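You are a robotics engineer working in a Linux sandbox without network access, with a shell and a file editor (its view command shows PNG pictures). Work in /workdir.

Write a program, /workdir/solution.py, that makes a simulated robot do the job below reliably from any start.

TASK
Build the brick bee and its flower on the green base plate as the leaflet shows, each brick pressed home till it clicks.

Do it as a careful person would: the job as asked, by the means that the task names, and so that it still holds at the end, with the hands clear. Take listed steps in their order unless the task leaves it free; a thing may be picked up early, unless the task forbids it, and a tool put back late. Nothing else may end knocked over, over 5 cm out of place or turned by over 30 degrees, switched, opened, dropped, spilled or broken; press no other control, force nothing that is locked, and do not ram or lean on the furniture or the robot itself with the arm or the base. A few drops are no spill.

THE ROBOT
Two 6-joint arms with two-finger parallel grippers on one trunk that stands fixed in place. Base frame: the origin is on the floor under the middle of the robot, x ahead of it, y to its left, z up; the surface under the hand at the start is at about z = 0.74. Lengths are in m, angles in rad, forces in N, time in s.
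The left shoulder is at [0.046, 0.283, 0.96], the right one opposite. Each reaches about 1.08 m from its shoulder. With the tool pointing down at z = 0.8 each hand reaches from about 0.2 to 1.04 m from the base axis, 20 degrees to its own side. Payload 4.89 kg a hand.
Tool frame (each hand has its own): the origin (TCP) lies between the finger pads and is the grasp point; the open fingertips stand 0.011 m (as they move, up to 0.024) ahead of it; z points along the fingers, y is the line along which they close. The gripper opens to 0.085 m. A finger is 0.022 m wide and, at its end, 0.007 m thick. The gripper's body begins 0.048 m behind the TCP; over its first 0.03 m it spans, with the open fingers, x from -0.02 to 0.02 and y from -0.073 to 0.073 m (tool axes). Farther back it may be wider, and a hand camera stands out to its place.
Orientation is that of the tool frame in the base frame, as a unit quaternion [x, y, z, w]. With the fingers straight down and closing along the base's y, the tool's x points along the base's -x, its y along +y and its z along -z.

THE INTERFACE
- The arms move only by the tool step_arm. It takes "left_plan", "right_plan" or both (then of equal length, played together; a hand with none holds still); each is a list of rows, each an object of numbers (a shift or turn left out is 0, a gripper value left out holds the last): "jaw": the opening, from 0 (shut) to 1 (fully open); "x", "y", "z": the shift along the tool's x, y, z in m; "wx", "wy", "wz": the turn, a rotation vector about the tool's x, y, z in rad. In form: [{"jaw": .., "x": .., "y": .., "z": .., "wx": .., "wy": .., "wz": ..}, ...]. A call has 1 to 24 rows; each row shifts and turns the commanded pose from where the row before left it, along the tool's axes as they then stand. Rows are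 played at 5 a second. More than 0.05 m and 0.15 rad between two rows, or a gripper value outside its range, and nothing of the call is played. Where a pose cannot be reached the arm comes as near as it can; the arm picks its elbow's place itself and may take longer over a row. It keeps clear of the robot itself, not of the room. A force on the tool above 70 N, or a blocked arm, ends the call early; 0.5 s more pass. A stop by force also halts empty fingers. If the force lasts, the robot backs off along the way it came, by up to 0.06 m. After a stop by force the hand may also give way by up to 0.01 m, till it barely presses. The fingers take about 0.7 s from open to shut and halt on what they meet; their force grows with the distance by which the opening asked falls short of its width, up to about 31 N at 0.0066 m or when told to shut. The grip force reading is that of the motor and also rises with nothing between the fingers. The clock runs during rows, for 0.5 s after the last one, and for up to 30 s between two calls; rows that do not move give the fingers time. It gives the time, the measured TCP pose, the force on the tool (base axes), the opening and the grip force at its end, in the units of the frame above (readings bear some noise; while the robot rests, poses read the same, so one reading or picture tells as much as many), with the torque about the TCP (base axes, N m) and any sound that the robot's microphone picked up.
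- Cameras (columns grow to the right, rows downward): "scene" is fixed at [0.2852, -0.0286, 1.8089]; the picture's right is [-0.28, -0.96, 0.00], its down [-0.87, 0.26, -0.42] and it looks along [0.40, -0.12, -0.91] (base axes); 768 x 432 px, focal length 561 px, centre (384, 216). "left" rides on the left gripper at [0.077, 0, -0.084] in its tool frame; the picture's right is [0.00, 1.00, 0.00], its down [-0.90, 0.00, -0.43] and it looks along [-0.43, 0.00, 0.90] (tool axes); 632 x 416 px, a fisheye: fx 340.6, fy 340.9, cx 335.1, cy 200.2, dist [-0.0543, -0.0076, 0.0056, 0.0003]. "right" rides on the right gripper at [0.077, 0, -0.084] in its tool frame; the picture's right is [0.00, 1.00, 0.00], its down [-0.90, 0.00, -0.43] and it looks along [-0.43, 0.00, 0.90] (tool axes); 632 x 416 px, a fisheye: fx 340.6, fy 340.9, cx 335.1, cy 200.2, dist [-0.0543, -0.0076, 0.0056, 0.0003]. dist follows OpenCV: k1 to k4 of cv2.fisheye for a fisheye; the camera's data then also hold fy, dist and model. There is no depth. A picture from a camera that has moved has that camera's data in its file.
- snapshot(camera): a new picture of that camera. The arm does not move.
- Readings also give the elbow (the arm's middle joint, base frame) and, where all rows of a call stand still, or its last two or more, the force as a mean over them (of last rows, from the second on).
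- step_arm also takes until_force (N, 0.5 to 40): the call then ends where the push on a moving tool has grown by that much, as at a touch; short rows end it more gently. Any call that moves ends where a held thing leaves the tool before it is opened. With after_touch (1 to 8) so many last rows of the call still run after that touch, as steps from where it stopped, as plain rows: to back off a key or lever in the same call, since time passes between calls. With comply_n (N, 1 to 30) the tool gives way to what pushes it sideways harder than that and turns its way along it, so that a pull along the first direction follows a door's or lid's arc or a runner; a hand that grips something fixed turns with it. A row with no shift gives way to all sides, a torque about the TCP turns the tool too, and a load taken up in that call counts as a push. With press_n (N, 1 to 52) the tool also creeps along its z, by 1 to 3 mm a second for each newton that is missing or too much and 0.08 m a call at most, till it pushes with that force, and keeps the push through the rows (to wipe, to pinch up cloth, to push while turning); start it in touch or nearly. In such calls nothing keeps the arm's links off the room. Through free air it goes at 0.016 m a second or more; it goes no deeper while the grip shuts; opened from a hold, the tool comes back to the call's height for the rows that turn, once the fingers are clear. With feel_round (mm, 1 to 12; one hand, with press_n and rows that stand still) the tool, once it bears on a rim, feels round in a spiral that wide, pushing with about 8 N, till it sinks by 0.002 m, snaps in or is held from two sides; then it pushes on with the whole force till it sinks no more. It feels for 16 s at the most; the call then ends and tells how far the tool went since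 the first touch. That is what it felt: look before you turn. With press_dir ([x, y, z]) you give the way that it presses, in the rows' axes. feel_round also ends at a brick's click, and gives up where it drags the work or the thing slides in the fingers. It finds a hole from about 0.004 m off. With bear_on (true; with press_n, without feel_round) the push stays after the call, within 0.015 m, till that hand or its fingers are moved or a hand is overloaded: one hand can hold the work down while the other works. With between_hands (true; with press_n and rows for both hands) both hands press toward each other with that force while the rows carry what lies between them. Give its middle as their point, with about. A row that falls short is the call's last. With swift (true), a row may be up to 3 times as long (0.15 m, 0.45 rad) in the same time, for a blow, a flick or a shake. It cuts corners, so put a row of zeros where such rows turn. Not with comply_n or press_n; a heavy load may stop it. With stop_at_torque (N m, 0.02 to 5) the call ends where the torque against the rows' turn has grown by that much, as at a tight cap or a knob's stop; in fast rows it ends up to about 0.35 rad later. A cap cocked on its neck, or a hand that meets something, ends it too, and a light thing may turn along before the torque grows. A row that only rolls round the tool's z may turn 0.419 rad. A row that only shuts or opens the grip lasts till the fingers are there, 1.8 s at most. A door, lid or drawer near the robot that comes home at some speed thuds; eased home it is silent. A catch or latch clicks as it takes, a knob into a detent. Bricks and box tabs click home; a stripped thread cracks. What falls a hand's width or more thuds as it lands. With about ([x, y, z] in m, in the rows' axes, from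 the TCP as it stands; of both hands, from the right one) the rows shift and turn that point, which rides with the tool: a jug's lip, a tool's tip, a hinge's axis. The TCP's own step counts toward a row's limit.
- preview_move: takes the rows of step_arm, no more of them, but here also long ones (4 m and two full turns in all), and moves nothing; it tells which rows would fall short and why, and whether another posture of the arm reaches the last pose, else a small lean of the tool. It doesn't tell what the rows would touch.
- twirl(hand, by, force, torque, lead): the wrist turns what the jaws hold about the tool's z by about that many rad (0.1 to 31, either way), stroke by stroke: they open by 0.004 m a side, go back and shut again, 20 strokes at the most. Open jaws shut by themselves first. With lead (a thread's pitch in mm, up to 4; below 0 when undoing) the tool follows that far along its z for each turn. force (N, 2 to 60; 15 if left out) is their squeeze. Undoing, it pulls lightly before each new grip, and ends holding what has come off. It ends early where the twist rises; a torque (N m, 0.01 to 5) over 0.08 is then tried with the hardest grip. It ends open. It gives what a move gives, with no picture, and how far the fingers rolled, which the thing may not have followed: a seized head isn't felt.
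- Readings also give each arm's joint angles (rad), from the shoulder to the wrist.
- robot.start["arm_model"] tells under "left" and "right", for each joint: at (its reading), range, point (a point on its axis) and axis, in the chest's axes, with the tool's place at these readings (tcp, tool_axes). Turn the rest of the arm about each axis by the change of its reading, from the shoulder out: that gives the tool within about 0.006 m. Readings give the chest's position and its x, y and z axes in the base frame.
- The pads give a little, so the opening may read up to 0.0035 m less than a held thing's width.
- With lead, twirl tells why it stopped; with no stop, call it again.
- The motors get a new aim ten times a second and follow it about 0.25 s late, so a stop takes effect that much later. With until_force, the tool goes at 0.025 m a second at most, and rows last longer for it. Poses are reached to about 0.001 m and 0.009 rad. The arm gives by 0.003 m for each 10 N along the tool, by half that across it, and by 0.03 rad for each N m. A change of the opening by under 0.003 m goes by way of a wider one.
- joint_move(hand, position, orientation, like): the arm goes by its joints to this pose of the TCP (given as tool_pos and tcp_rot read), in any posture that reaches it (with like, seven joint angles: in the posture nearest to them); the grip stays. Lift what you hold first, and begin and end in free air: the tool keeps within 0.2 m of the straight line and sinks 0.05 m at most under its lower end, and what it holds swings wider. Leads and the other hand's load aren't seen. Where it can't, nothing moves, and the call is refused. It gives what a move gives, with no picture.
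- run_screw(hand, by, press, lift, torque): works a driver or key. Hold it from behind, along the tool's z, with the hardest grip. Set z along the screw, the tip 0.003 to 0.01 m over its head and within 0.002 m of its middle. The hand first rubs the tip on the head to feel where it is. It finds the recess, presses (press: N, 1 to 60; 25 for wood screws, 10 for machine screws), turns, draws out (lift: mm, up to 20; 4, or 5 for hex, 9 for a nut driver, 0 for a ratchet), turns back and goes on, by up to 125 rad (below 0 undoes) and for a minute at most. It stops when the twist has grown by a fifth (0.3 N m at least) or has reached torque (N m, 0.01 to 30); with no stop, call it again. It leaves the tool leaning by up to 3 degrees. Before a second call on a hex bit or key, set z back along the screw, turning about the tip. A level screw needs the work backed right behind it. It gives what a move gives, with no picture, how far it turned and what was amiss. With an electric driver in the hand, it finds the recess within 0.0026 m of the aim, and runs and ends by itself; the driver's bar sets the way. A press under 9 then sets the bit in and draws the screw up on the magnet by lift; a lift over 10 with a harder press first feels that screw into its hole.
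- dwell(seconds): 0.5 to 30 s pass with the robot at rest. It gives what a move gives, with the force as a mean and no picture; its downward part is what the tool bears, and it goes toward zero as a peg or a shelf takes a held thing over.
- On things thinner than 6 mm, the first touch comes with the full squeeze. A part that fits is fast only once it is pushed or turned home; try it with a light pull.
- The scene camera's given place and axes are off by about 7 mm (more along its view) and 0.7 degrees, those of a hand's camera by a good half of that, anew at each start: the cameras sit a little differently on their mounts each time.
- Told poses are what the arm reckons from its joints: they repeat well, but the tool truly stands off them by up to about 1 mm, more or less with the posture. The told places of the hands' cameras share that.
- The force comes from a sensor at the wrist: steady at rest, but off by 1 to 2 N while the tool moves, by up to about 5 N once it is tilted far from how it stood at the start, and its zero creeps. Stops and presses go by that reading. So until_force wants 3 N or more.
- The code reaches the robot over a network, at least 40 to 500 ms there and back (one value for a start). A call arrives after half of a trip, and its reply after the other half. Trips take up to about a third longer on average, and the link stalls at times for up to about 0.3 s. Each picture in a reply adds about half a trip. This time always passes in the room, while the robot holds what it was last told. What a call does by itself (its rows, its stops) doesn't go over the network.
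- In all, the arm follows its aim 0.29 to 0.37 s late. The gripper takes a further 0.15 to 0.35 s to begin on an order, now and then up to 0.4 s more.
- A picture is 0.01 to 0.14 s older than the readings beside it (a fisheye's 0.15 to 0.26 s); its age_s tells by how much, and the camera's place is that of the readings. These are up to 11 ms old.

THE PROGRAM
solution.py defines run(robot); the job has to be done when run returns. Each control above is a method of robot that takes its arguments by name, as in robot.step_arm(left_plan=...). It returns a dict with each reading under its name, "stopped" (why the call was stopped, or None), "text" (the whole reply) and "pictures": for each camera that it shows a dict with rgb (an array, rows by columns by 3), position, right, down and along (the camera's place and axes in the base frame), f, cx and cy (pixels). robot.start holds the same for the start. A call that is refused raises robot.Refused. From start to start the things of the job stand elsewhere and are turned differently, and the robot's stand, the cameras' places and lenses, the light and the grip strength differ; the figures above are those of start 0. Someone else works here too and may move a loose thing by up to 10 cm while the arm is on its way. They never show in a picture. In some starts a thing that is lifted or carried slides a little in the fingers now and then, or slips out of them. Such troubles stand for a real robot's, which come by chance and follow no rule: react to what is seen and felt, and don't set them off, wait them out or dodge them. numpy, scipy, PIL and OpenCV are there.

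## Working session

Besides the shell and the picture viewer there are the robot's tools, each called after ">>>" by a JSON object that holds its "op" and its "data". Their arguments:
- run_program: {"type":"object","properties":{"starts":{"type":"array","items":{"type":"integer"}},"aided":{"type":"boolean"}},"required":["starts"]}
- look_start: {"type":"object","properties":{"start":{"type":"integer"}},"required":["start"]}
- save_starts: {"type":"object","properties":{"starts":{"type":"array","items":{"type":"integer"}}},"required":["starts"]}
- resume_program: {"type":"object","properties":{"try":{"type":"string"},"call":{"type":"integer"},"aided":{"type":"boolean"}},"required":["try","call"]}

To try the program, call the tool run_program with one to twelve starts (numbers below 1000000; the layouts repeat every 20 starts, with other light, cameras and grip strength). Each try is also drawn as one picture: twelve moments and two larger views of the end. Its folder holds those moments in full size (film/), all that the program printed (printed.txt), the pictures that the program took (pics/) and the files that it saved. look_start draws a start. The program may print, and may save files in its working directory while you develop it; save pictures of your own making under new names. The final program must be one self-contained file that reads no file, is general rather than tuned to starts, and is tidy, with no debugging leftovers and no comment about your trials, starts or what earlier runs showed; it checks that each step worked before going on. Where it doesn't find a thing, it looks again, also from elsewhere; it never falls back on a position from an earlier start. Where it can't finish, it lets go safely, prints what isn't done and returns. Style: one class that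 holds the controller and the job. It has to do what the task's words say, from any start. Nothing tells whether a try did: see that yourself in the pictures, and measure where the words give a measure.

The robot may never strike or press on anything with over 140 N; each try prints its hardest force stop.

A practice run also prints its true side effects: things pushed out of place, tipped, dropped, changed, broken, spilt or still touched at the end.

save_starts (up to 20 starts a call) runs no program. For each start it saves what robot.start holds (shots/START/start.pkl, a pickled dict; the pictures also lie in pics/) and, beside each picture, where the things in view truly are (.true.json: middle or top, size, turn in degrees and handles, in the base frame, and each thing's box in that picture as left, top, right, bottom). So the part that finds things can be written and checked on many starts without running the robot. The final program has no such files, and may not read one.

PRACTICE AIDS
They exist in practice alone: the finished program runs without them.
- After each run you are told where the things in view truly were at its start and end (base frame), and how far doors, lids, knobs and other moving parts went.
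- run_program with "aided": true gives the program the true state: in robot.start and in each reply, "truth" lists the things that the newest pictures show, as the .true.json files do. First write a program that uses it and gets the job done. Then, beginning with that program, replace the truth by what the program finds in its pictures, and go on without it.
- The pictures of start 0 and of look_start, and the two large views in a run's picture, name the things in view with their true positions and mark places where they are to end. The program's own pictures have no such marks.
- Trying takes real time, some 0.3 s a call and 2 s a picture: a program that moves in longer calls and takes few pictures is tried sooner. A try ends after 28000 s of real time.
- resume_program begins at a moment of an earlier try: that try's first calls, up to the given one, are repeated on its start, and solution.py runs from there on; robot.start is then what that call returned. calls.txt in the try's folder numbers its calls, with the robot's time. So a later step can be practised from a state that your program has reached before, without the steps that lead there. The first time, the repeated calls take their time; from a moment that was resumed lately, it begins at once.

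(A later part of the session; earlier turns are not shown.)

```bash
cd /workdir; sed -n 1,400p dev/job.py
```

```text
# The leaflet, in its order: colour, shape, place in studs from the base plate's middle,
# height of the underside above the base plate's top, and turn in degrees.
# The fingers close along each piece's own y.
BELLY, BACK = BRICK + PLATE, 3 * BRICK + PLATE
LEAFLET = [
    ("black", "2x4 brick", 1, 0, 0, 90),
    ("black", "2x4 brick", -3, 0, 0, 90),
    ("light green", "round brick", 4, -2, 0, 0),
    ("pink", "round brick", 4, -2, BRICK, 0),
    ("black", "2x8 plate", -1, 0, BRICK, 0),
    ("yellow", "2x2 brick", -4, 0, BELLY, 0),
    ("black", "2x2 brick", -2, 0, BELLY, 0),
    ("yellow", "2x2 brick", 0, 0, BELLY, 0),
    ("brown", "2x2 brick", 2, 0, BELLY, 0),
    ("yellow", "sloped brick", -4, 0, BELLY + BRICK, 180),
    ("black", "2x2 brick", -2, 0, BELLY + BRICK, 0),
    ("yellow", "2x2 brick", 0, 0, BELLY + BRICK, 0),
    ("brown", "2x2 brick", 2, 0, BELLY + BRICK, 0),
    ("white", "2x6 plate", -2, 0, BACK, 90),
    ("white", "2x6 plate", 0, 0, BACK, 90),
    ("black", "2x2 plate", -2, 0, BACK + PLATE, 0),
    ("yellow", "2x2 plate", 0, 0, BACK + PLATE, 0),
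    ("brown", "sloped brick", 2, 0, BACK, 0),
    ("black", "1x1 round brick", 1.5, 0.5, BACK + BRICK, 90),
    ("black", "1x1 round brick", 1.5, -0.5, BACK + BRICK, 90),
]
PLAN = [(colour, shape, pose((u * PITCH, v * PITCH, PLATE + height), np.radians(turn) * Z))
        for colour, shape, u, v, height, turn in LEAFLET]
# The first and the second push in N that press a piece home, by its length in studs.
PUSHES = {1: (16, 24), 2: (24, 32), 4: (32, 36)}
SIDES = {"left": 1, "right": -1}
WIDE, ROOM, BY_STUDS = 0.085, 0.007, PITCH + 2 * STUD_R
# A hand's frame is its tool frame turned so that z points up and x away from the camera.
FLIP = np.array([-1, 1, -1])
ABOVE = pose(0.026 * Z)
STILL = {"z": 0.0}
SPIRAL = np.r_[0, np.linspace(0.001, 0.0028, 17) * np.exp(np.arange(17) * 0.25j * np.pi), 0]
WIGGLE = [STILL] * 4 + [{"x": step.real, "y": step.imag} for step in np.diff(SPIRAL.round(4)).tolist()]


def wrap(angle):
    return (angle + np.pi) % (2 * np.pi) - np.pi


def cells(points):
    index = np.round((points[..., :2] - GRID[0, 0]) / CELL).astype(np.int32)
    return index.clip(0, np.subtract(GRID.shape[:2], 1)).astype(np.int32)


def footprint(shape, frame):
    hull = cv2.convexHull(cells(apply(frame, geometry(shape).points))[:, ::-1].copy())
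    return cv2.fillConvexPoly(np.zeros(GRID.shape[:2], np.uint8), hull, 1) > 0


def top_of(shape, frame):
    return apply(frame, geometry(shape).points)[:, 2].max()


@lru_cache(None)
def underside(opening):
    """Points under the fingers, the gripper, its camera and the wrist, in the hand's frame."""
    boxes = finger_boxes(opening) + [((-0.04, 0, 0.076), (0.04, 0.06)), ((-0.115, 0, 0.07), (0, 0.025))]
    boxes += [((-0.055, 0, z), (0.055, 0.055)) for z in (0.14, 0.2, 0.26, 0.32)]
    points = np.array([(x, y, low[2]) for low, high in boxes
                       for x in np.linspace(low[0], high[0], 9)
                       for y in np.linspace(low[1], high[1], 6)])
    return np.vstack([points, points * [1, -1, 1]])


def building_grips(shape):
    """The grips from above with which a piece can be pressed home among its neighbours."""
    solid = geometry(shape)
    holds = [(2 * solid.half[1], ROOM, tips) for tips in (0.008, 0.0125)]
    if solid.height == PLATE:
        holds = [(2 * solid.half[1], ROOM, 0.0006), (BY_STUDS, ROOM / 2, PLATE - 0.0003)]
    return [Record(turn=turn, hand=pose((-0.003 * (solid.form == "slope"), 0, tips + tip_reach(width)), yaw * Z),
                   width=width, opening=width + room, tilt=0, drawback=2.5 * rank, builds=True)
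            for rank, (width, room, tips) in enumerate(holds) for turn in symmetries(shape) for yaw in (0, np.pi)]


def closing_axes(shape, frame):
    """The nearly level lines, in its own frame, along which the fingers can close on a piece."""
    solid = geometry(shape)
    axes = [Y, Z] if solid.form == "slope" else [X, Y, Z]
    if solid.form == "round":
        level = unit(np.cross(Z, frame[2, :3]) + 1e-4 * X)
        axes = [apply(pose(turn=spin * Z), level) for spin in np.arange(0, 3, np.pi / 6)]
    return [sign * axis for axis in axes for sign in (1, -1)
            if abs(frame[2, :3] @ axis) < 0.6 and np.ptp(solid.points @ axis) < WIDE - 2 * ROOM]


def righting_grip(shape, frame, axis, lean):
    """A leaning grip on a piece that lies anyhow, with the hand's tilt that best sets it upright."""
    solid, up = geometry(shape), frame[2, :3]
    ahead = unit(np.cross(axis, up))
    hand = np.eye(4)
    hand[:3, :3] = np.column_stack([ahead, axis, np.cross(ahead, axis)])
    hand = hand @ pose(turn=lean * Y)
    across = solid.points @ axis
    width = np.ptp(across)
    middle = solid.middle - 0.004 * (solid.form == "slope") * X
    middle = middle + (across.min() + width / 2 - middle @ axis) * axis
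    hand[:3, 3] = middle + (tip_reach(width) - 0.007) * hand[:3, 2]
    tips = np.array([(x, y, -tip_reach(width)) for x in (-0.011, 0.011) for y in (-width / 2, width / 2)])

    def over(points, way):
        return (apply(hand, points) @ way).min() - (solid.points @ way).min()

    def upward(tilt):
        return hand[:3, :3] @ (-np.sin(tilt), 0, np.cos(tilt))

    hand[:3, 3] += max(0, 0.002 - over(tips, up)) * upward(lean)
    wanted = hand[0 if abs(axis[2]) > 0.5 else 2, :3]
    needed = wrap(np.arctan2(-wanted[0], wanted[2]) - lean - 0.7) + 0.7
    body = underside(0)[underside(0)[:, 2] > 0.03]
    tilts = np.linspace(lean, min(lean + needed, 1.4) if needed > -0.7 else lean, 40)
    tilt = next((t for t in tilts[::-1] if over(body, upward(t)) > 0.005), lean)
    hand[:3, 3] += max(0, 0.002 - over(tips, upward(tilt))) * upward(tilt)
    return Record(turn=np.eye(4), hand=hand, width=width, opening=width + ROOM, tilt=tilt,
                  drawback=10 * abs(lean + needed - tilt) + 20 * abs(axis[2]) + abs(lean) + 1, builds=False)


class BeeBuilder:
    def __init__(self, robot):
        self.robot = robot
        self.reading = robot.start
        self.arms = {side: self.measure_arm(side) for side in SIDES}
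        self.mounts = {camera: np.eye(4) for camera in (*SIDES, "scene")}
        self.level = TABLE
        self.base = self.table = None
        self.spots = []
        self.built = [("base plate", np.eye(4))]
        self.held = None
        self.clicked = False

    # Arms

    def measure_arm(self, side):
        """The shoulder's place and the link lengths."""
        model = self.robot.start["arm_model"][side]
        point, axis = np.array(model["point"]), np.array(model["axis"])
        links = [np.linalg.norm(np.cross(point[b] - point[a], axis[1])) for a, b in ((1, 3), (3, 4))]
        return Record(shoulder=point[0] + self.robot.start["chest position"], length=sum(links),
                      aside=(point[5] - point[0]) @ axis[1],
                      wrist=abs((point[6] - point[5]) @ axis[5]),
                      tool=abs((model["tcp"] - point[5]) @ axis[6]))

    def posture(self, side, frame):
        """The arm's heading with its hand at a pose, and the reach it has to spare."""
        arm = self.arms[side]
        wrist = apply(frame, arm.tool * Z) - arm.shoulder
        heading = np.arctan2(wrist[1], wrist[0]) - np.arcsin(arm.aside / np.hypot(*wrist[:2]))
        across = np.array([-np.sin(heading), np.cos(heading), 0])
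        end = wrist - arm.aside * across - arm.wrist * unit(np.cross(across, frame[:3, 2]))
        return heading, arm.length - np.linalg.norm(end)

    def roll(self, side, frame):
        """The angle of the last joint with the hand at a pose."""
        return wrap(yaw_of(frame) - self.posture(side, frame)[0])

    def reaches(self, side, frame, spare=0.006):
        return self.posture(side, frame)[1] > spare and abs(self.roll(side, frame)) < 2.85

    def within_reach(self, side, frame):
        """The pose, drawn toward the shoulder as far as it has to be."""
        for _ in range(3):
            heading, spare = self.posture(side, frame)
            back = min(0, spare - 0.005)
            frame = pose((back * np.cos(heading), back * np.sin(heading), 0)) @ frame
        return frame

    def hand(self, side):
        frame = pose(self.reading[side + "_tool_pos"])
        frame[:3, :3] = Rotation.from_quat(self.reading[side + "_tcp_rot"]).as_matrix() * FLIP
        return frame

    def opening(self, side):
        return self.reading[side + "_opening"]

    def play(self, side, rows, **options):
        """Play rows; tells whether they ran to their end."""
        for first in range(0, len(rows), 24):
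            self.reading = self.robot.step_arm(**{side + "_plan": rows[first:first + 24]}, **options)
            self.clicked |= "click" in str(self.reading.get("heard"))
            if self.reading["stopped"] or "out of reach" in self.reading["text"]:
                return False
        return True

    def path(self, side, start, goal, stride=0.045):
        """Poses on a straight line, turning the way round that the last joint allows."""
        yaws = [self.posture(side, at)[0] + self.roll(side, at) for at in (start, goal)]
        a, b = [np.r_[at[:3, 3], turn_of(at @ pose(turn=-yaw * Z)), yaw]
                for at, yaw in zip((start, goal), yaws)]
        way = b - a
        turn = np.linalg.norm(way[3:6] + way[6] * Z) + 0.3 * np.linalg.norm(way[3:6])
        count = int(max(np.linalg.norm(way[:3]) / stride, turn / 0.14)) + 1
        return [pose(p[:3], p[3:6]) @ pose(turn=p[6] * Z) for p in np.linspace(a, b, count + 1)[1:]]

    def move(self, side, *goals, stride=0.045, opening=None, rest=2, **options):
        """Go along straight lines through the goals, and come to rest."""
        here, rows = self.hand(side), []
        for goal in goals:
            rows += [STILL] * bool(rows)
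            for frame in self.path(side, here, self.within_reach(side, goal), stride):
                frame = self.within_reach(side, frame)
                step, here = inverse(here) @ frame, frame
                values = np.r_[step[:3, 3] * FLIP, turn_of(step) * FLIP].round(4).tolist()
                rows.append(dict(zip(("x", "y", "z", "wx", "wy", "wz"), values)))
        if opening is not None:
            rows[0]["jaw"] = opening / WIDE
        return self.play(side, rows + [STILL] * rest, **options)

    def shift(self, side, by, **options):
        return self.move(side, pose(by) @ self.hand(side), **options)

    def trim(self, side, goal, point=np.zeros(3)):
        """Bring a point of the hand as near to its goal as the arm's millimetre steps allow."""
        for _ in range(3):
            here = self.hand(side)
            miss = apply(goal, point) - apply(here, point)
            turn = turn_of(goal @ inverse(here))
            turn[np.abs(turn) < 0.007] = 0
            if np.abs(miss).max() < 0.00058 and not turn.any():
                return
            aim = pose(turn=turn) @ here
            aim[:3, 3] = here[:3, 3]
            aim[:3, 3] += (apply(goal, point) - apply(aim, point)).round(3)
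            self.move(side, aim)

    def jaws(self, side, opening):
        self.play(side, [{"jaw": float(np.clip(opening / WIDE, 0, 1))}])

    def touch(self, side, depth, force=3):
        """Go down until something is touched; tells whether it was."""
        self.shift(side, -depth * Z, stride=0.002, rest=0, until_force=force)
        return bool(self.reading["stopped"])

    def press(self, side, force, rows=(STILL,) * 8):
        down = -self.hand(side)[2, :3] * FLIP
        self.play(side, list(rows), press_n=float(np.clip(force, 1, 52)), press_dir=down.round(4).tolist())

    def model(self):
        """The base plate and the pieces on it, with their poses."""
        return [(shape, self.base @ at) for shape, at in self.built]

    def heights(self, margin, spots=None):
        """A map of how high things stand on the table, each widened by a margin."""
        depth = np.cumsum(self.table.clutter, axis=0) * CELL
        tops = TABLE + self.table.clutter * np.minimum(0.03 + 1.9 * depth, 0.28)
        tops[self.table.mat] = self.level - 0.001
        things = [(spot.patch, spot.top) for spot in (self.spots if spots is None else spots)]
        for patch, top in things + [(footprint(*piece), top_of(*piece)) for piece in self.model()]:
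            tops[patch] = tops[patch].clip(top)
        return cv2.dilate(tops, disc(2 * margin))

    def clearances(self, tops, frame, opening):
        """How high the points under a hand and what it holds are above the things on the table."""
        points = underside(round(opening, 3))
        if self.held:
            points = np.vstack([points, apply(self.held.pose, geometry(self.held.shape).points)])
        points = apply(frame, points)
        return points[:, 2] - tops[tuple(cells(points).T)]

    def travel(self, side, goal, opening=None):
        """Go to a pose, over whatever stands in the way; tells whether the hand got there."""
        start, tops = self.hand(side), self.heights(0.012)
        widths = np.linspace(self.opening(side), opening or 0, 3 if opening else 1)
        goal = self.within_reach(side, goal)
        for floor in np.arange(min(start[2, 3], goal[2, 3]), TABLE + 0.2, 0.01).tolist() + [TABLE + 0.2]:
            ends = [self.within_reach(side, pose(max(0, floor - at[2, 3]) * Z) @ at) for at in (start, goal)]
            way = product(self.path(side, *ends, 0.01), widths)
            if all(self.clearances(tops, at, width).min() > 0.007 for at, width in way):
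                break
        over = [end for end, at in zip(ends, (start, goal)) if end[2, 3] > at[2, 3] + 1e-4]
        return self.move(side, *over, goal, opening=opening)

    def use(self, side):
        """Clear the table of the other hand."""
        self.park("left" if side == "right" else "right")

    def park(self, side):
        here, goal = self.hand(side), pose((0.42, 0.6 * SIDES[side], TABLE + 0.28))
        if distance(here, goal) > 0.03:
            self.move(side, pose(max(0, TABLE + 0.19 - here[2, 3]) * Z) @ here, goal, rest=0)

    # Looking

    def look(self, camera):
        picture = self.robot.snapshot(camera=camera)["pictures"][camera]
        gripper = (self.hand(camera), self.opening(camera)) if camera in SIDES else ()
        view = mount_view(make_view(picture, *gripper), self.mounts[camera])
        view.camera = camera
        return view

    def look_at(self, side, point, yaw, nearest, lean=(0, 0, 0)):
        """Take a picture of a point from about that far, with the hand clear of everything."""
        frame = pose(point, yaw * Z) @ pose(turn=lean)
        tops = self.heights(0.015)
        for away in np.arange(nearest, nearest + 0.12, 0.01):
            goal = self.within_reach(side, frame @ pose((0.077 - 0.43 * away, 0, 0.9 * away - 0.084)))
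            if self.clearances(tops, goal, WIDE).min() > 0.01:
                break
        self.travel(side, goal, WIDE)
        return self.look(side)

    def side_for(self, point):
        """Choose the hand that is to look at a point, and make room for it."""
        sides = [side for side in SIDES if self.reaches(side, pose(point + 0.07 * Z), 0.02)]
        side = min(sides or SIDES, key=lambda s: distance(self.hand(s), pose(point))
                   if sides else -self.posture(s, pose(point))[1])
        self.use(side)
        return side

    def survey(self):
        """Pictures of the whole table, from both hands and the fixed camera."""
        views = []
        for side, sign in SIDES.items():
            self.use(side)
            self.shift(side, max(0, TABLE + 0.2 - self.hand(side)[2, 3]) * Z, rest=0)
            for x, y in ((0.46, 0.42), (0.46, 0.14), (0.64, 0.14), (0.82, 0.14), (0.82, 0.42), (0.64, 0.42)):
                self.move(side, pose((x, sign * y, TABLE + 0.28)), opening=WIDE)
                views.append(self.look(side))
            self.park(side)
        return views + [self.look("scene")]

    def read_survey(self, views, model=(), agree=0.5):
        """Note the loose things in a survey; gives the spot that is most like the base plate."""
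        for view in views:
            mount_view(view, self.mounts[view.camera])
            for shape, at in model[1:]:
                view.clear *= 1 - cv2.dilate(silhouette(view, apply(at, geometry(shape).points)), np.ones((5, 5)))
        shares = colour_shares(views, TABLE + 0.015)
        self.table = map_table(shares)
        self.spots = find_spots(shares, self.table.area, agree)
        return find_plate(shares, self.table.area)

    def feel_level(self, side, heading):
        """Measure how high the mat is, by touching a stud of the base plate."""
        stud = apply(self.base, np.array([PITCH / 2, PITCH / 2, PLATE + STUD_H]))
        over = pose(stud + (tip_reach(0) + 0.02) * Z, heading * Z)
        if self.reaches(side, over) and self.travel(side, over, 0.004) and self.touch(side, 0.04):
            self.level = self.hand(side)[2, 3] - tip_reach(0) - PLATE - STUD_H + 0.0004

    def calibrate(self, side):
        """Find how a hand's camera sits, from views of the base plate; tells whether they agree."""
        self.use(side)
        heading = self.posture(side, self.base)[0]
        views, fits = [], []
        for yaw, lean in ((0, (0, 0, 0)), (-1.2, (0, 0, 0)), (-0.3, (0.35, 0.1, 0)),
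                          (0.3, (-0.35, 0.1, 0)), (1.2, (0, 0, 0))):
            view = self.look_at(side, self.base[:3, 3], heading / 2 + yaw, 0.19, lean)
            fit = find_model(view, self.built, self.base, *((0.008, 0.015) if views else (0.026, 0.09)))
            self.note("cal", fit.quality)
            if fit.quality > 0.4:
                views.append(view)
                fits.append(inverse(view.pose) @ fit.pose)
                self.base = pose(fit.pose[:3, 3], yaw_of(fit.pose) * Z)
                if self.level == TABLE:
                    self.feel_level(side, heading)
        if len(views) < 4:
            return False

        def misses(x):
            mount, base = pose(x[:3], x[3:6]), self.base @ pose(x[6:9], x[9] * Z)
            errors = [inverse(base) @ view.told @ mount @ fit for view, fit in zip(views, fits)]
            felt = (base[2, 3] - self.level) * (self.level != TABLE)
            return np.r_[np.ravel([np.r_[e[:3, 3], 0.1 * turn_of(e)] for e in errors]), felt] * 1e3

        best = least_squares(misses, np.zeros(10), loss="soft_l1", f_scale=0.4)
        self.note("mount", side, best.x[:6] * 1e3, "residual", best.fun.std(), np.abs(best.fun).max(), best.fun[-1], "level", self.level, self.base)
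        if np.abs(best.fun).max() > 2.5:
            return False
        self.mounts[side] = pose(best.x[:3], best.x[3:6])
        self.base = self.base @ pose(best.x[6:9], best.x[9] * Z)
        return True

    def prepare(self):
        """Find the base plate and the loose pieces, and calibrate the hands' cameras."""
        for _ in range(4):
            views, self.level = self.survey(), TABLE
            plate = self.read_survey(views)
            if plate is None:
                continue
            self.base = pose((*plate.xy, TABLE + 0.006), plate.yaw * Z)
            if all(map(self.calibrate, sorted(SIDES, key=lambda side: -self.posture(side, self.base)[1]))):
                self.read_survey(views)
                self.level = self.base[2, 3]
                self.base = max((self.base @ turn for turn in symmetries("base plate")), key=self.spare_reach)
                return
            self.note("WARN calibration repeated")
        raise RuntimeError("the base plate is not to be found")

    def find_base(self, roughs):
        """Look for the model near these poses; tells whether it is there."""
        point = np.r_[roughs[0][:2, 3], max(top_of(*piece) for piece in self.model())]
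        view = self.look_at(self.side_for(point), point, 0, 0.17)
        fit = max((find_model(view, self.built, rough, 0, 0.12) for rough in roughs), key=lambda f: f.merit)
        self.note("base q", fit.quality, inverse(self.base) @ fit.pose)
        if fit.quality > 0.4:
            self.base = pose((*fit.pose[:2, 3], self.level), yaw_of(fit.pose) * Z)
```

```bash
cd /workdir; sed -n 400,770p dev/job.py
```

```text
            self.base = pose((*fit.pose[:2, 3], self.level), yaw_of(fit.pose) * Z)
        return fit.quality > 0.4

    def resurvey(self, agree=0.5):
        """Look the table over again, keeping what is known of the pieces that have not moved."""
        before, views = self.spots, self.survey()
        if not self.find_base([self.base]):
            plate = self.read_survey(views)
            if plate is None or not self.find_base([pose((*plate.xy, self.level), plate.yaw * Z) @ turn
                                                    for turn in symmetries("base plate")]):
                print("The model is not where it was looked for.")
        self.read_survey(views, self.model(), agree)
        hidden = self.heights(0.004, []) > self.level + BRICK
        for spot in before:
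            if not spot.shape and spot.colour and spot.pose is not None and hidden[tuple(cells(spot.xy))]:
                self.spots.append(spot)
            elif spot.shape and any(s.colour == spot.colour and np.linalg.norm(s.xy - spot.xy) < 0.01
                                    for s in self.spots):
                self.locate(spot, spot.pose)

    def examine(self, spot, wanted):
        """Look at a spot from two sides, and note what lies there and how."""
        under = self.heights(0.004, [])[tuple(cells(spot.xy))]
        levels = (under, under - PLATE - STUD_H) if under > self.level else (self.level, TABLE)
        point, model = np.array([*spot.xy, levels[0] + 0.01]), self.model()
        side = self.side_for(point)

        def hindrance(yaw):
            eyes = [apply(pose(point, (yaw + half) * Z), np.array([-0.08, 0, 0.17])) for half in (-0.55, 0.55)]
            points = np.column_stack([GRID[spot.patch], np.full(spot.patch.sum(), point[2])])
            hidden = [np.any([behind_shape(shape, apply(inverse(at), points), apply(inverse(at), eye), 0)
                              for shape, at in model], axis=0) for eye in eyes]
            return np.mean(hidden) + 0.05 * abs(yaw) + (abs(self.roll(side, pose(point, yaw * Z))) > 2.25)

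        facing = min(np.linspace(-2, 2, 9), key=hindrance)
        yaws = sorted((facing - 0.55, facing + 0.55), key=lambda yaw: abs(yaw - yaw_of(self.hand(side))))
        views = [self.look_at(side, point, yaw, 0.16) for yaw in yaws]
        shapes = {shape for _, shape, _ in PLAN[len(self.built) - 1:]}
        least = min(misfit(spot, shape) for shape in shapes)
        fits = [fit for shape in sorted(shapes) if misfit(spot, shape) < least + 0.6 or shape == wanted
                for fit in recognise(views, spot, shape, levels, False, model)]
        if max(fits, key=lambda fit: fit.merit).quality < 0.55:
            fits += recognise(views, spot, wanted, levels, True, model)
        best = max(fits, key=lambda fit: fit.merit)
        fit = count_studs(views, [(best.shape, np.eye(4))], best, others=model)
        self.note("examine", spot.colour, spot.size * 1e3, "->", colour_of(views, best.shape, fit.pose), best.shape, fit.quality, fit.merit, fit.pose, "tilt %.0f" % np.degrees(tilt_of(fit.pose)), "WARN junk" * bool(fit.quality < 0.36))
        if fit.quality > 0.36:
            spot.colour, spot.shape = colour_of(views, best.shape, fit.pose), best.shape
            self.locate(spot, fit.pose)
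            return
        if spot.size[0] > 2 * geometry(wanted).half[0] + 0.016:
            half = (GRID - spot.xy) @ (np.cos(spot.yaw), np.sin(spot.yaw)) > 0
            self.spots += [make_spot(spot.colour, spot.patch & part, spot.share / 2) for part in (half, ~half)]
        self.spots = [other for other in self.spots if other is not spot] + [make_spot(None, spot.patch)]

    def locate(self, spot, frame):
        """Note a known piece's pose, and take it out of the spots that it was a part of."""
        patch = footprint(spot.shape, frame)
        near = cv2.dilate(patch.astype(np.uint8), disc(0.016)) > 0
        parts = [s for s in self.spots if s.pose is None and (s is spot or (s.patch & near).any())]
        rest = [make_spot(s.colour, part, s.share / 2) for s in parts for part in patches(s.patch & ~near, 0.009)]
        gone = {id(s) for s in parts + [spot]}
        self.spots = [s for s in self.spots if id(s) not in gone and not patch[tuple(cells(s.xy))]] + rest + [spot]
        spot.pose, spot.patch, spot.top = frame, patch, top_of(spot.shape, frame)
        spot.xy = apply(frame, geometry(spot.shape).middle)[:2]

    def find(self, colour, shape):
        """A loose piece of that colour and shape, with its pose."""
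        for agree, colours in ((None, [colour]), (0.5, [colour]), (0.75, [colour]), (0.3, COLOURS)):
            if agree:
                self.note("WARN not found", agree)
                self.resurvey(agree)
            for _ in range(30):
                for spot in self.spots:
                    if (spot.colour, spot.shape) == (colour, shape):
                        return spot
                unknown = [s for s in self.spots if not s.shape and s.colour in colours
                           and misfit(s, shape) < (1.5 if agree else 1)]
                if not unknown:
                    break
                self.examine(min(unknown, key=lambda s: misfit(s, shape) - s.share + (s.colour != colour)
                                 - (s.pose is not None)), shape)
        raise RuntimeError(f"no {colour} {shape} is to be found")

    # Picking

    def choose_grasp(self, spot, target, failures):
        """The hand and grip that best take a piece and, if any can, also set it at its target."""
        grips = building_grips(spot.shape) * int(tilt_of(spot.pose) < 0.65)
        grips += [righting_grip(spot.shape, spot.pose, axis, lean)
                  for axis in closing_axes(spot.shape, spot.pose) for lean in (-0.62, -0.36, 0, 0.4, 0.8)]
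        others = [other for other in self.spots if other is not spot]
        tight, loose = self.heights(0.002, others), self.heights(0.008, others)
        options = []
        for side, grip in product(SIDES, grips):
            take, put = spot.pose @ grip.turn @ grip.hand, target @ grip.hand
            if not self.reaches(side, take):
                continue
            direct = grip.builds and self.reaches(side, pose(0.01 * Z) @ put, 0.008)
            hits = [int((self.clearances(tops, at, grip.opening) < 0).sum())
                    for tops, at in ((tight, take), (loose, take), (tight, take @ ABOVE))]
            cost = 3 * min(hits[0], 1) + 0.2 * hits[0] + 0.03 * hits[1] + hits[2] + 3 * abs(take[2, 1])
            cost += grip.drawback + 0.2 * yaw_of(take) ** 2 + distance(self.hand(side), take)
            cost += 0.3 * yaw_of(put) ** 2 if direct else 10
            cost += 7 * sum(distance(take, at) < 0.008 and abs(take[:3, 1] @ at[:3, 1]) > 0.95 for at in failures)
            options.append(Record(**vars(grip), cost=cost, side=side, direct=direct, take=take, hits=hits))
        if not options:
            raise RuntimeError(f"the {spot.colour} {spot.shape} lies out of reach")
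        return min(options, key=lambda option: option.cost)

    def pick(self, spot, grasp):
        """Take a piece up; tells whether it is in the hand."""
        side, frame = grasp.side, spot.pose @ grasp.turn
        self.use(side)
        self.travel(side, grasp.take @ ABOVE, grasp.opening)
        view, stand = self.look(side), pose(frame[:3, 3], yaw_of(frame) * Z)
        pieces = [(spot.shape, inverse(stand) @ frame)]
        options = dict(slack=(0.002, 0.002, 0.0003, 0.01, 0.01, 0.05), others=self.model())
        fit = count_studs([view], pieces, search(view, pieces, [stand], 0.005, **options), **options)
        self.note("pick", side, grasp.direct, grasp.hits, "tilt", grasp.tilt, grasp.drawback, "q", fit.quality, "moved", inverse(stand) @ fit.pose)
        if fit.quality < 0.25 or distance(fit.pose, stand) > 0.006:
            return False
        frame = fit.pose @ pieces[0][1]
        take = frame @ grasp.hand
        if self.move(side, take @ pose(0.02 * Z), take @ pose(0.002 * Z), stride=0.005, until_force=6):
            self.trim(side, take)
            self.jaws(side, 0)
        self.note("gripped", self.opening(side), grasp.width, inverse(self.hand(side)) @ frame)
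        if abs(self.opening(side) - grasp.width) > 0.0025:
            self.jaws(side, max(self.opening(side), grasp.width) + 0.004)
            self.move(side, take @ ABOVE, stride=0.015)
            return False
        self.spots = [other for other in self.spots if other is not spot]
        held = inverse(self.hand(side)) @ frame
        held[1, 3] = inverse(grasp.hand)[1, 3]
        self.held = Record(side=side, spot=spot, shape=spot.shape, width=self.opening(side), pose=held,
                           opening=grasp.opening, tilt=grasp.tilt)
        self.move(side, pose(0.009 * Z) @ self.hand(side) @ ABOVE, stride=0.02)
        return self.holding() and self.sight_held(self.look(side))

    def holding(self):
        """Whether the piece is still between the fingers."""
        held = self.held
        if held and self.opening(held.side) < held.width - 0.004:
            self.note("SLIPPED", self.hand(held.side))
            self.held = None
            self.locate(held.spot, self.hand(held.side) @ held.pose)
        return self.held is not None

    def sight_held(self, view):
        """Measure how the piece sits in the fingers; tells whether it was seen."""
        held, pieces = self.held, [(self.held.shape, np.eye(4))]
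        frame = view.hand @ held.pose
        fit = search(view, pieces, [frame], 0.002, prior=frame, slack=(0.001, 0.001, 0.0003, 0.004, 0.004, 0.03))
        slid = refine([view], pieces, fit.pose, (0.002, 0.002, 0.002, 0.05, 0.05, 0.05))
        if slid.quality < 0.5:
            frames = [view.hand @ pose(drop * Z) @ held.pose @ pose(turn=pitch * Y)
                      for drop in np.arange(-0.008, 0.007, 0.002) for pitch in np.arange(-0.21, 0.22, 0.07)]
            wide = search(view, pieces, frames, 0.008, keep=5, slack=(0.002, 0.002, 0.002, 0.01, 0.05, 0.05))
            slid = wide if wide.merit > slid.merit + 8 else slid
        self.note("held q", fit.quality, inverse(frame) @ fit.pose, "free", slid.quality, inverse(frame) @ slid.pose, "SLID" * bool(slid.merit > fit.merit + 12))
        if slid.merit > fit.merit + 12:
            fit = slid
        if fit.quality > 0.25:
            held.pose = inverse(view.hand) @ fit.pose
        return fit.quality > 0.25

    def release(self, back=0.026):
        held, self.held = self.held, None
        self.jaws(held.side, held.opening)
        self.move(held.side, self.hand(held.side) @ pose(back * Z), stride=0.015)

    def free_place(self):
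        """The hand's pose that lays the held piece on an open part of the mat which both hands reach."""
        held, side = self.held, self.held.side
        free = self.table.mat & (self.heights(0.002) < self.level)
        room = cv2.distanceTransform(free.astype(np.uint8), cv2.DIST_L2, 5)[::7, ::7].ravel() * CELL
        places, tops = GRID[::7, ::7].reshape(-1, 2), self.heights(0.012)
        cost = 0.03 * np.linalg.norm(places - self.hand(side)[:2, 3], axis=1) - room.clip(0, 0.08)
        tilted = pose(turn=held.tilt * Y)
        least_roll = 0.8 * ((tilted @ held.pose)[0, 2] > 0.7)
        for index in cost.argsort():
            place = pose((*places[index], self.level))
            if room[index] < 0.02 or not all(self.reaches(other, place, 0.03) for other in SIDES):
                continue
            for yaw in sorted(np.linspace(-2, 2, 21), key=abs):
                hand = pose(turn=yaw * Z) @ tilted
                points = apply(hand @ held.pose, geometry(held.shape).points)
                hand[:3, 3] = place[:3, 3] - (*points[:, :2].mean(0), points[:, 2].min())
                if least_roll <= abs(self.roll(side, hand)) < 1.1 and all(
                        self.reaches(side, at, 0.02) and self.clearances(tops, at, held.width + 0.02).min() > 0
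                        for at in (hand, hand @ pose(0.06 * Z))):
                    return hand
        raise RuntimeError("there is no room to put a piece down")

    def set_down(self):
        """Put the held piece down on the mat."""
        held, side = self.held, self.held.side
        self.note("set down", held.tilt, self.free_place())
        self.travel(side, pose(0.008 * Z) @ self.free_place())
        if self.holding():
            self.touch(side, 0.016)
            self.locate(held.spot, self.hand(side) @ held.pose)
            held.opening = held.width + 0.02
            self.release(0.06)

    # Building

    def sight_model(self, view):
        """Measure where the model stands; tells whether it was seen about where it was."""
        options = dict(slack=(0.005, 0.005, 0.001, 0.0005, 0.0005, 0.1),
                       others=[(self.held.shape, view.hand @ self.held.pose)] if self.held else [])
        fit = search(view, self.built, [self.base], 0.005, **options)
        if fit.quality < 0.6:
            frames = [self.base @ pose(turn=yaw * Z) for yaw in np.arange(-0.1, 0.11, 0.02)]
            fit = max(fit, search(view, self.built, frames, 0.01, **options), key=lambda f: f.merit)
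        fit = count_studs([view], self.built, fit, **options)
        self.note("model q", fit.quality, inverse(self.base) @ fit.pose)
        if fit.quality > 0.4:
            self.base = pose(fit.pose[:3, 3], yaw_of(fit.pose) * Z)
        return fit.quality > 0.4

    def sight_both(self):
        """Measure the held piece and the model in one picture; tells whether both were seen."""
        if not self.holding():
            return False
        view = self.look(self.held.side)
        return self.sight_held(view) and self.sight_model(view)

    def seat(self, side, presses):
        """Touch down and press, with each force and its rows in turn, until a click is heard."""
        zero = self.reading[side + "_contact_force"][2]
        self.touch(side, 0.01)
        for force, rows in presses:
            if not self.clicked:
                self.press(side, zero + force, rows)
        self.press(side, zero + 2, [STILL] * 6)
        return self.clicked

    def take_by_studs(self):
        """Lay the held plate down and grip its studs, fingertips on its top; tells whether that worked."""
        held, side = self.held, self.held.side
        self.touch(side, 0.008)
        self.jaws(side, held.width + ROOM / 2)
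        self.shift(side, (PLATE + 0.003) * Z)
        held.width, held.opening = BY_STUDS, BY_STUDS + ROOM / 2
        held.pose[2, 3] = -PLATE - tip_reach(BY_STUDS)
        self.jaws(side, held.opening)
        self.touch(side, 0.014)
        self.jaws(side, 0)
        return abs(self.opening(side) - BY_STUDS) < 0.002

    def place(self, at):
        """Set the held piece on its studs and press it home; tells whether it clicked."""
        side, held = self.held.side, self.held
        beside = [other for shape, other in self.built if top_of(shape, other) > at[2, 3] + PLATE]
        nearest = min((at[:3, 3] - other[:3, 3] for other in beside), key=np.linalg.norm, default=0 * Z)
        away = unit(nearest * (X + Y))
        regrip = geometry(held.shape).height == PLATE and held.width > BY_STUDS + 0.003
        aside = away * (0.011 if regrip and abs(away @ at[:3, 1]) > 0.9 else 0.002)
        first, second = PUSHES[min(SHAPES[held.shape][0], 4)]

        def goal(height, shift=0):
            return self.base @ pose(shift + (STUD_H + height) * Z) @ at @ inverse(held.pose)

        self.travel(side, goal(0.025, aside))
        self.clicked = False
        if not self.sight_both():
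            return False
        self.move(side, goal(0.021, aside), goal(0.003, aside), stride=0.005, until_force=6)
        if regrip and not (self.holding() and (self.take_by_studs() or self.clicked)):
            return False
        for _ in range(3):
            if not self.clicked:
                if not self.sight_both():
                    return False
                self.trim(side, goal(0.002), held.pose[:3, 3])
            self.note("OFF", inverse(self.base @ at) @ self.hand(side) @ held.pose)
            if self.seat(side, [(first, [STILL] * 8), (5, WIGGLE), (second, [STILL] * 10)]):
                self.note("HOME", inverse(self.base @ at) @ self.hand(side) @ held.pose)
                self.draw_near(side)
                self.release()
                return True
            gap = (inverse(self.base @ at) @ self.hand(side) @ held.pose)[2, 3]
            held.pose = pose((np.clip(gap, 0, STUD_H) - gap) * Z) @ held.pose
            if not self.sight_both():
                return False
            frame = self.hand(side) @ held.pose
            self.note("NO CLICK", gap, inverse(self.base @ at) @ frame)
            if distance(frame, self.base @ at) < 0.0028:
                self.release()
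                if self.thumb(side, held.shape, at):
                    return True
                self.locate(held.spot, frame)
                return False
            self.move(side, goal(0.003))
        return False

    def thumb(self, side, shape, at):
        """Press a piece that sits on its studs home with the shut fingertips."""
        solid = geometry(shape)
        above = self.hand(side)
        above[:3, 3] = apply(self.base @ at, np.r_[solid.studs.mean(0), solid.height])
        self.move(side, pose((STUD_H + tip_reach(0) + 0.006) * Z) @ above, opening=0)
        return self.seat(side, [(36, [STILL] * 8), (50, [STILL] * 8)])

    def spare_reach(self, base):
        """The reach that is left at the farthest piece, with the base plate at a pose."""
        return min(max(self.posture(side, pose(0.04 * Z) @ base @ at)[1] for side in SIDES) for _, _, at in PLAN)

    def draw_near(self, side):
        """Slide the model a little, by the piece in the hand, if the hands would not reach all of it."""
        if self.spare_reach(self.base) > 0.011:
            return
        crowded = self.heights(0.012) > self.heights(0.012, [])

        def cost(way):
            base = pose(way) @ self.base
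            crowding = crowded[footprint("base plate", base)].mean()
            return 10 * max(0, 0.018 - self.spare_reach(base)) + 0.3 * crowding + np.linalg.norm(way)

        way = min((length * np.array([np.cos(angle), np.sin(angle), 0]) for length in (0.01, 0.02, 0.03)
                   for angle in np.radians(np.arange(90, 271, 15))), key=cost)
        self.note("DRAW", way * 1e3)
        self.shift(side, way, stride=0.004)
        self.base = pose(way) @ self.base

    def add(self, colour, shape, at):
        """Bring a piece to its place, first laying it where and how it can be taken if need be."""
        failures = []
        for _ in range(12):
            spot = self.find(colour, shape)
            grasp = self.choose_grasp(spot, self.base @ at, failures)
            upright = tilt_of(spot.pose) < 0.65
            picked = self.pick(spot, grasp)
            if picked and grasp.direct and self.place(at):
                self.built.append((shape, at))
                return
            relaid = self.holding() and not grasp.direct
            if self.held:
                self.set_down()
            if not picked:
                failures.append(grasp.take)
            if not (relaid and upright):
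                self.note("TROUBLE")
                self.save()
                spot.shape = None
                self.resurvey()
        raise RuntimeError(f"the {colour} {shape} does not go on")

    def build(self):
        if self.base is None:
            self.prepare()
        for colour, shape, at in PLAN[len(self.built) - 1:]:
            self.note("=====", len(self.built), colour, shape)
            self.save()
            self.add(colour, shape, at)
        print("done")
        for side in SIDES:
            self.park(side)


def run(robot):
    BeeBuilder(robot).build()
```

```bash
cd /workdir; cat dev/debug.py dev/ed.py dev/lg.sh dev/st.sh dev/off.py; ls runs | tail -30
```

```text
import os
os.environ['OPENBLAS_NUM_THREADS']='1'
import sys, pickle, time, traceback
import numpy as np, cv2
cv2.setNumThreads(1)
import bee
from bee import *
def fmt(w):
    if isinstance(w,np.ndarray):
        if w.shape==(4,4):
            y=yaw_of(w); return '<%.2f %.2f %.2f | %.1f %.1f %.1f>'%(*(w[:3,3]*1e3),*np.degrees(turn_of(w@pose(turn=-y*Z))[:2]),np.degrees(y))
        return '['+' '.join('%.2f'%x for x in w.ravel())+']'
    if isinstance(w,(float,np.floating)): return '%.4g'%w
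    return str(w)
class Proxy:
    def __init__(s,robot,log):
        s.r=robot; s.start=robot.start; s.Refused=robot.Refused; s.log=log; s.n=0; s.pic=None
    def __getattr__(s,name):
        def f(**k):
            r=getattr(s.r,name)(**k); s.n+=1
            if name=='snapshot': s.pic=r
            else:
                h='left' if 'left_plan' in k or k.get('hand')=='left' else 'right'
                o={a:b for a,b in k.items() if 'plan' not in a}
                ex={a[:60]:b for a,b in r.items() if not a.startswith(('left_','right_','chest','stopped')) and 'allow' not in a and a not in('t','text','pictures','truth')}
                print('   #%d t%.1f %s n%d'%(s.n,r['t'],h[0],len(k.get(h+'_plan',[]))),r[h+'_tool_pos'],'F',r[h+'_contact_force'],'o',r[h+'_opening'],o or '',(r['stopped'] or '')[:110],ex or '',file=s.log)
            return r
        return f
STATE=('arms','mounts','level','base','table','spots','built','held')
class Debug(BeeBuilder):
    def __init__(s,robot,state=None):
        s.log=open('log.txt','w',buffering=1); s.k=0
        if state:
            st=pickle.load(open(state,'rb')); s.measure_arm=lambda side: None
        super().__init__(Proxy(robot,s.log))
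        if state:
            del s.measure_arm
            s.__dict__.update(st)
    def note(s,*w): print(*map(fmt,w),file=s.log)
    def save(s):
        pickle.dump({k:v for k,v in s.__dict__.items() if k not in('robot','log','k')},open('state%d.pkl'%s.robot.n,'wb')); s.note('STATE',s.robot.n,'cpu',time.process_time())
    def look(s,camera):
        v=super().look(camera); r=s.robot.pic
        pickle.dump(dict(pic=r['pictures'][camera],hand=camera,tag='',truth=r.get('truth'),mount=s.mounts[camera],base=s.base,built=list(s.built),level=s.level,held=(s.held.shape,s.held.pose) if s.held else None,read={k:v for k,v in s.reading.items() if k not in('pictures','truth')}),open('snap%03d.pkl'%s.k,'wb'))
        s.note('   #%d snap'%s.robot.n,s.k); s.k+=1
        return v
class Ed:
    def __init__(s,f): s.f=f; s.t=open(f).read()
    def rep(s,a,b):
        assert s.t.count(a)==1,(s.t.count(a),a)
        s.t=s.t.replace(a,b); s.w()
    def between(s,a,b,new):
        assert s.t.count(a)==1,(s.t.count(a),a)
        i=s.t.index(a); k=s.t.index(b,i); s.t=s.t[:i]+new+s.t[k:]; s.w()
    def w(s): open(s.f,'w').write(s.t)
J=Ed('/workdir/dev/job.py'); V=Ed('/workdir/dev/vision.py')
#!/bin/bash
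# summary of a run's logs
R=${1:-$(ls /workdir/runs | tail -1 | cut -c1-3)}; for d in /workdir/runs/${R}_*; do echo "--- $(basename $d) $(grep -c '^=====' $d/log.txt) $(tail -1 $d/printed.txt | cut -c1-100)"; awk '/^=====/{st=$2} /SLID|SLIP|NO CLICK|TROUBLE|DRAW|WARN/{print st": "$0}' $d/log.txt | cut -c1-170; done
#!/bin/bash
# st.sh run step [lines]
awk -v s=$2 '/^=====/{f=($2==s)} f' /workdir/runs/$1/log.txt | grep -v 'STATE' | sed "s/, 'press_dir[^}]*//; s/stopped in row \([0-9]*\).*changed[^{]*/stop\1 /; s/^ *//; s/ t[0-9.]* / /" | awk '/ snap /{printf "[s%s] ",$3; next} 1' | cut -c1-190 | sed -n "${3:-1,60}p"
from dv import *
from debug import *
class Off(BeeBuilder):
    def __init__(s,run,n): s.__dict__.update(pickle.load(open(rundir(run)+f'/state{n}.pkl','rb')))
    def note(s,*w): print(*map(fmt,w))
    def save(s): pass
def hm(b,m=0.002):
    t=b.heights(m); im=cv2.applyColorMap((np.sqrt((t-TABLE).clip(0)/0.28)*255).astype(np.uint8),cv2.COLORMAP_TURBO)[:,:,::-1]
    return im[::-1,::-1].copy()
009_start0
009_start1
009_start11
009_start13
009_start14
009_start15
009_start18
009_start3
009_start7
009_start9
010_start2
011_start2
011_start4
011_start5
011_start6
012_start5
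014_start2
014_start4
014_start6
015_start28
015_start30
016_start28
017_start32
017_start36
017_start37
017_start39
017_start41
017_start43
017_start44
017_start47
```

```bash
cd /workdir; for s in 1 7 10 14 19; do echo "## $s"; dev/st.sh 017_start37 $s | sed -n '/^OFF/,$p' | head -14; done; grep -h -o "'heard': [^}]*" runs/017_start*/log.txt | sort | uniq -c
```

```text
## 1
OFF <-0.33 -0.03 7.07 | -0.0 -0.3 -0.2>
#109 r n6 [0.7408, -0.0453, 0.7908] F [-0.2, 0.5, 1.0] o 0.0317 {'until_force': 3} stop5 
#110 r n8 [0.7412, -0.045, 0.7892] F [-7.2, -3.4, 30.9] o 0.0317 {'press_n': 32.4}  
#111 r n22 [0.7402, -0.0464, 0.7882] F [-1.7, -2.6, 5.1] o 0.0317 {'press_n': 5.4}  
#112 r n10 [0.7407, -0.0465, 0.7836] F [-11.1, -7.1, 35.5] o 0.0317 {'press_n': 36.4}  {'heard': 'click'}
#113 r n6 [0.741, -0.0453, 0.7837] F [-0.3, -0.5, 0.9] o 0.0317 {'press_n': 2.4}  
HOME <0.04 -0.07 -3.63 | -0.1 -0.4 -0.3>
#114 r n1 [0.7409, -0.0453, 0.7829] F [-0.1, -0.2, 0.5] o 0.0384   
#115 r n4 [0.7406, -0.0452, 0.8088] F [-0.3, 0.2, 0.1] o 0.0384   
## 7
OFF <0.22 -0.43 6.34 | -0.1 0.2 0.1>
#258 l n6 [0.7427, 0.0008, 0.8168] F [0.1, -0.3, 1.4] o 0.0317 {'until_force': 3} stop4 
#259 l n8 [0.7432, 0.0011, 0.8117] F [-5.6, 3.1, 25.1] o 0.0317 {'press_n': 24.8}  {'heard': 'click'}
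#260 l n6 [0.7432, 0.001, 0.8118] F [0.1, 0.4, 3.8] o 0.0317 {'press_n': 2.8}  
HOME <0.19 -0.13 -1.16 | -0.1 0.0 0.1>
#261 l n1 [0.7431, 0.0011, 0.8116] F [0.2, 0.1, 1.2] o 0.0384   
#262 l n4 [0.743, 0.0011, 0.8376] F [0.1, -0.1, 0.3] o 0.0384   
## 10
OFF <-0.04 0.28 6.98 | -0.0 -0.0 -0.3>
#329 r n6 [0.746, 0.0301, 0.8349] F [-0.1, -0.3, 0.3] o 0.0317 {'until_force': 3} stop5 
#330 r n8 [0.7462, 0.0304, 0.8316] F [-5.8, -3.2, 24.5] o 0.0317 {'press_n': 23.8}  {'heard': 'click'}
#331 r n6 [0.7462, 0.0304, 0.8316] F [-0.5, -0.2, 3.0] o 0.0317 {'press_n': 1.8}  
HOME <0.24 -0.05 -0.03 | -0.1 0.0 -0.3>
#332 r n1 [0.7462, 0.0302, 0.8308] F [-0.2, -0.3, 0.4] o 0.0384   
#333 r n4 [0.7458, 0.0302, 0.8573] F [-0.2, -0.2, -0.3] o 0.0384   
## 14
OFF <0.04 -0.02 7.06 | -0.0 -0.1 0.2>
#419 l n6 [0.7424, -0.0005, 0.854] F [0.1, 0.4, 1.3] o 0.0253 {'until_force': 3} stop5 
#420 l n8 [0.7426, -0.0005, 0.8535] F [-5.9, 1.3, 32.4] o 0.0253 {'press_n': 32.6}  
#421 l n22 [0.7417, -0.0007, 0.8524] F [-3.0, -0.9, 5.4] o 0.0253 {'press_n': 5.6}  
#422 l n10 [0.7421, -0.0005, 0.849] F [-10.0, 1.6, 37.2] o 0.0253 {'press_n': 36.6}  {'heard': 'click'}
#423 l n6 [0.7426, 0.0004, 0.8491] F [-0.4, -1.0, 1.6] o 0.0253 {'press_n': 2.6}  
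HOME <-0.28 0.30 -1.04 | -0.1 -0.1 0.0>
#424 l n1 [0.7425, 0.0004, 0.849] F [-0.3, -0.2, 1.0] o 0.0288   
#425 l n4 [0.7424, 0.0003, 0.8753] F [-0.1, 0.0, 0.4] o 0.0288   
## 19
OFF <0.06 0.17 6.55 | 0.1 0.0 0.3>
#544 l n6 [0.7467, -0.0556, 0.8733] F [-0.5, 0.3, 1.6] o 0.0157 {'until_force': 3} stop4 
#545 l n8 [0.7469, -0.0558, 0.873] F [-3.2, 1.7, 17.6] o 0.0157 {'press_n': 17.4}  
#546 l n22 [0.746, -0.056, 0.869] F [0.1, -1.3, 4.2] o 0.0157 {'press_n': 6.4}  {'heard': 'click'}
#547 l n6 [0.746, -0.0559, 0.869] F [0.1, -1.3, 3.6] o 0.0157 {'press_n': 3.4}  
HOME <-0.41 -0.33 -1.65 | 0.0 0.0 0.3>
#548 l n1 [0.746, -0.0557, 0.8678] F [-0.3, -0.1, 1.0] o 0.0224   
#549 l n4 [0.7461, -0.0557, 0.8942] F [-0.6, -0.3, 0.4] o 0.0224   
    136 'heard': 'click'
      1 'heard': 'click', 'stops so far': '1, the hardest at 103 N'
      1 'heard': 'click', 'stops so far': '4, the hardest at 103 N'
      1 'heard': 'click, click'
      1 'heard': 'click, click, pop, pop', 'stops so far': '3, the hardest at 103 N'
      2 'heard': 'click, pop'
      1 'heard': 'click, pop, pop', 'stops so far': '2, the hardest at 103 N'
      2 'heard': 'pop'
      1 'heard': 'pop', 'stops so far': '1, the hardest at 103 N'
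      1 'heard': 'pop', 'stops so far': '4, the hardest at 103 N'
```

```bash
cd /workdir; for d in runs/017_start* runs/015_start* runs/014_start*; do awk -v d=$d '/^=====/{st=$2} /pop/{print d, st": "$0}' $d/log.txt | sed "s/, 'press_dir[^}]*//" | cut -c1-220; done; head -c 1500 runs/017_start37/calls.txt
```

```text
runs/017_start36 7:    #227 t441.4 r n1 [0.6245, -0.0774, 0.8134] F [-0.3, -0.7, -0.1] o 0.0384   {'heard': 'pop'}
runs/017_start36 13:    #405 t775.1 r n22 [0.626, -0.1341, 0.8309] F [-0.9, -0.8, 4.1] o 0.0316 {'press_n': 5.2}  {'heard': 'click, pop'}
runs/017_start36 18:    #616 t1166.9 l n9 [0.6271, -0.2467, 0.8535] F [-1.4, 0.1, -0.1] o 0.0316 {'until_force': 3} stopped in row 3 (left hand): the force on the tool changed by as much as was asked; the commanded pose 
runs/017_start36 18:    #665 t1248.4 r n9 [0.6304, -0.1052, 0.8533] F [-2.8, -1.1, 4.9] o 0.0316  stopped in row 8 (right hand): the force on the tool passed its limit at 73 N (the readings are from after the {'heard': '
runs/017_start36 18:    #716 t1331.2 r n9 [0.6303, -0.2462, 0.8533] F [-4.0, -0.5, 5.5] o 0.0316  stopped in row 8 (right hand): the force on the tool passed its limit at 86 N (the readings are from after the {'heard': '
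runs/017_start36 18:    #919 t1681.2 r n8 [0.638, -0.211, 0.849] F [0.4, 0.7, 0.7] o 0.0853   {'heard': 'pop', 'stops so far': '4, the hardest at 103 N'}
runs/017_start39 6:    #191 t376.7 r n6 [0.7256, 0.0068, 0.8108] F [-0.1, 0.6, 2.3] o 0.0315 {'press_n': 1.9}  {'heard': 'pop'}
runs/017_start47 19:    #567 t1188.0 l n22 [0.7104, 0.0263, 0.8707] F [-0.5, -1.9, 4.5] o 0.0156 {'press_n': 6.1}  {'heard': 'click, pop'}
runs/014_start4 20:    #608 t1230.0 l n22 [0.789, -0.0003, 0.8709] F [-0.6, 1.2, 3.3] o 0.0157 {'press_n': 6.3}  {'heard': 'pop'}
runs/014_start4 20:    #610 t1235.0 l n6 [0.7889, -0.0007, 0.8693] F [-0.2, -1.8, 4.0] o 0.0157 {'press_n': 3.3}  {'heard': 'pop'}
1 3.2 s step_arm
2 4.2 s step_arm
3 6.8 s step_arm
4 7.1 s snapshot
5 9.9 s step_arm
6 10.1 s snapshot
7 12.3 s step_arm
8 12.6 s snapshot
9 14.8 s step_arm
10 15.1 s snapshot
11 17.9 s step_arm
12 18.1 s snapshot
13 20.5 s step_arm
14 20.8 s snapshot
15 23.6 s step_arm
16 24.6 s step_arm
17 26.9 s step_arm
18 27.1 s snapshot
19 29.9 s step_arm
20 30.1 s snapshot
21 32.3 s step_arm
22 32.6 s snapshot
23 34.9 s step_arm
24 35.1 s snapshot
25 37.9 s step_arm
26 38.1 s snapshot
27 40.5 s step_arm
28 40.8 s snapshot
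29 43.6 s step_arm
30 43.8 s snapshot
31 49.9 s step_arm
32 50.1 s snapshot
33 55.4 s step_arm
34 58.4 s step_arm
35 61.6 s step_arm
36 61.9 s snapshot
37 65.7 s step_arm
38 65.9 s snapshot
39 69.8 s step_arm
40 70.0 s snapshot
41 73.8 s step_arm
42 74.0 s snapshot
43 79.7 s step_arm
44 84.4 s step_arm
45 84.6 s snapshot
46 90.6 s step_arm
47 90.9 s snapshot
48 94.6 s step_arm
49 94.9 s snapshot
50 98.8 s step_arm
51 99.1 s snapshot
52 102.8 s step_arm
53 103.1 s snapshot
54 109.2 s step_arm
55 109.4 s snapshot
56 113.5 s step_arm
57 113.7 s snapshot
58 128.7 s step_arm
59 130.5 s step_arm
60 130.7 s snapshot
61 132.6 s step_arm
62 138.2 s step_arm
63 139.2 s step_arm
64 139.4 s snapshot
65 142.2 s step_arm
66 142.5 s snapshot
67 144.7 s step_arm
68 144.9 s snapshot
69 147.1 s step_arm
70 147.3 s snapshot
71 150.1 s step_arm
72 150.4 s snapshot
73 152.6 s step_arm
74 152.8 s snapshot
75 155.6 s step_arm
76 156.7 s step_arm
77 158.9 s step_arm
78 159.1 s snapshot
79 16
```

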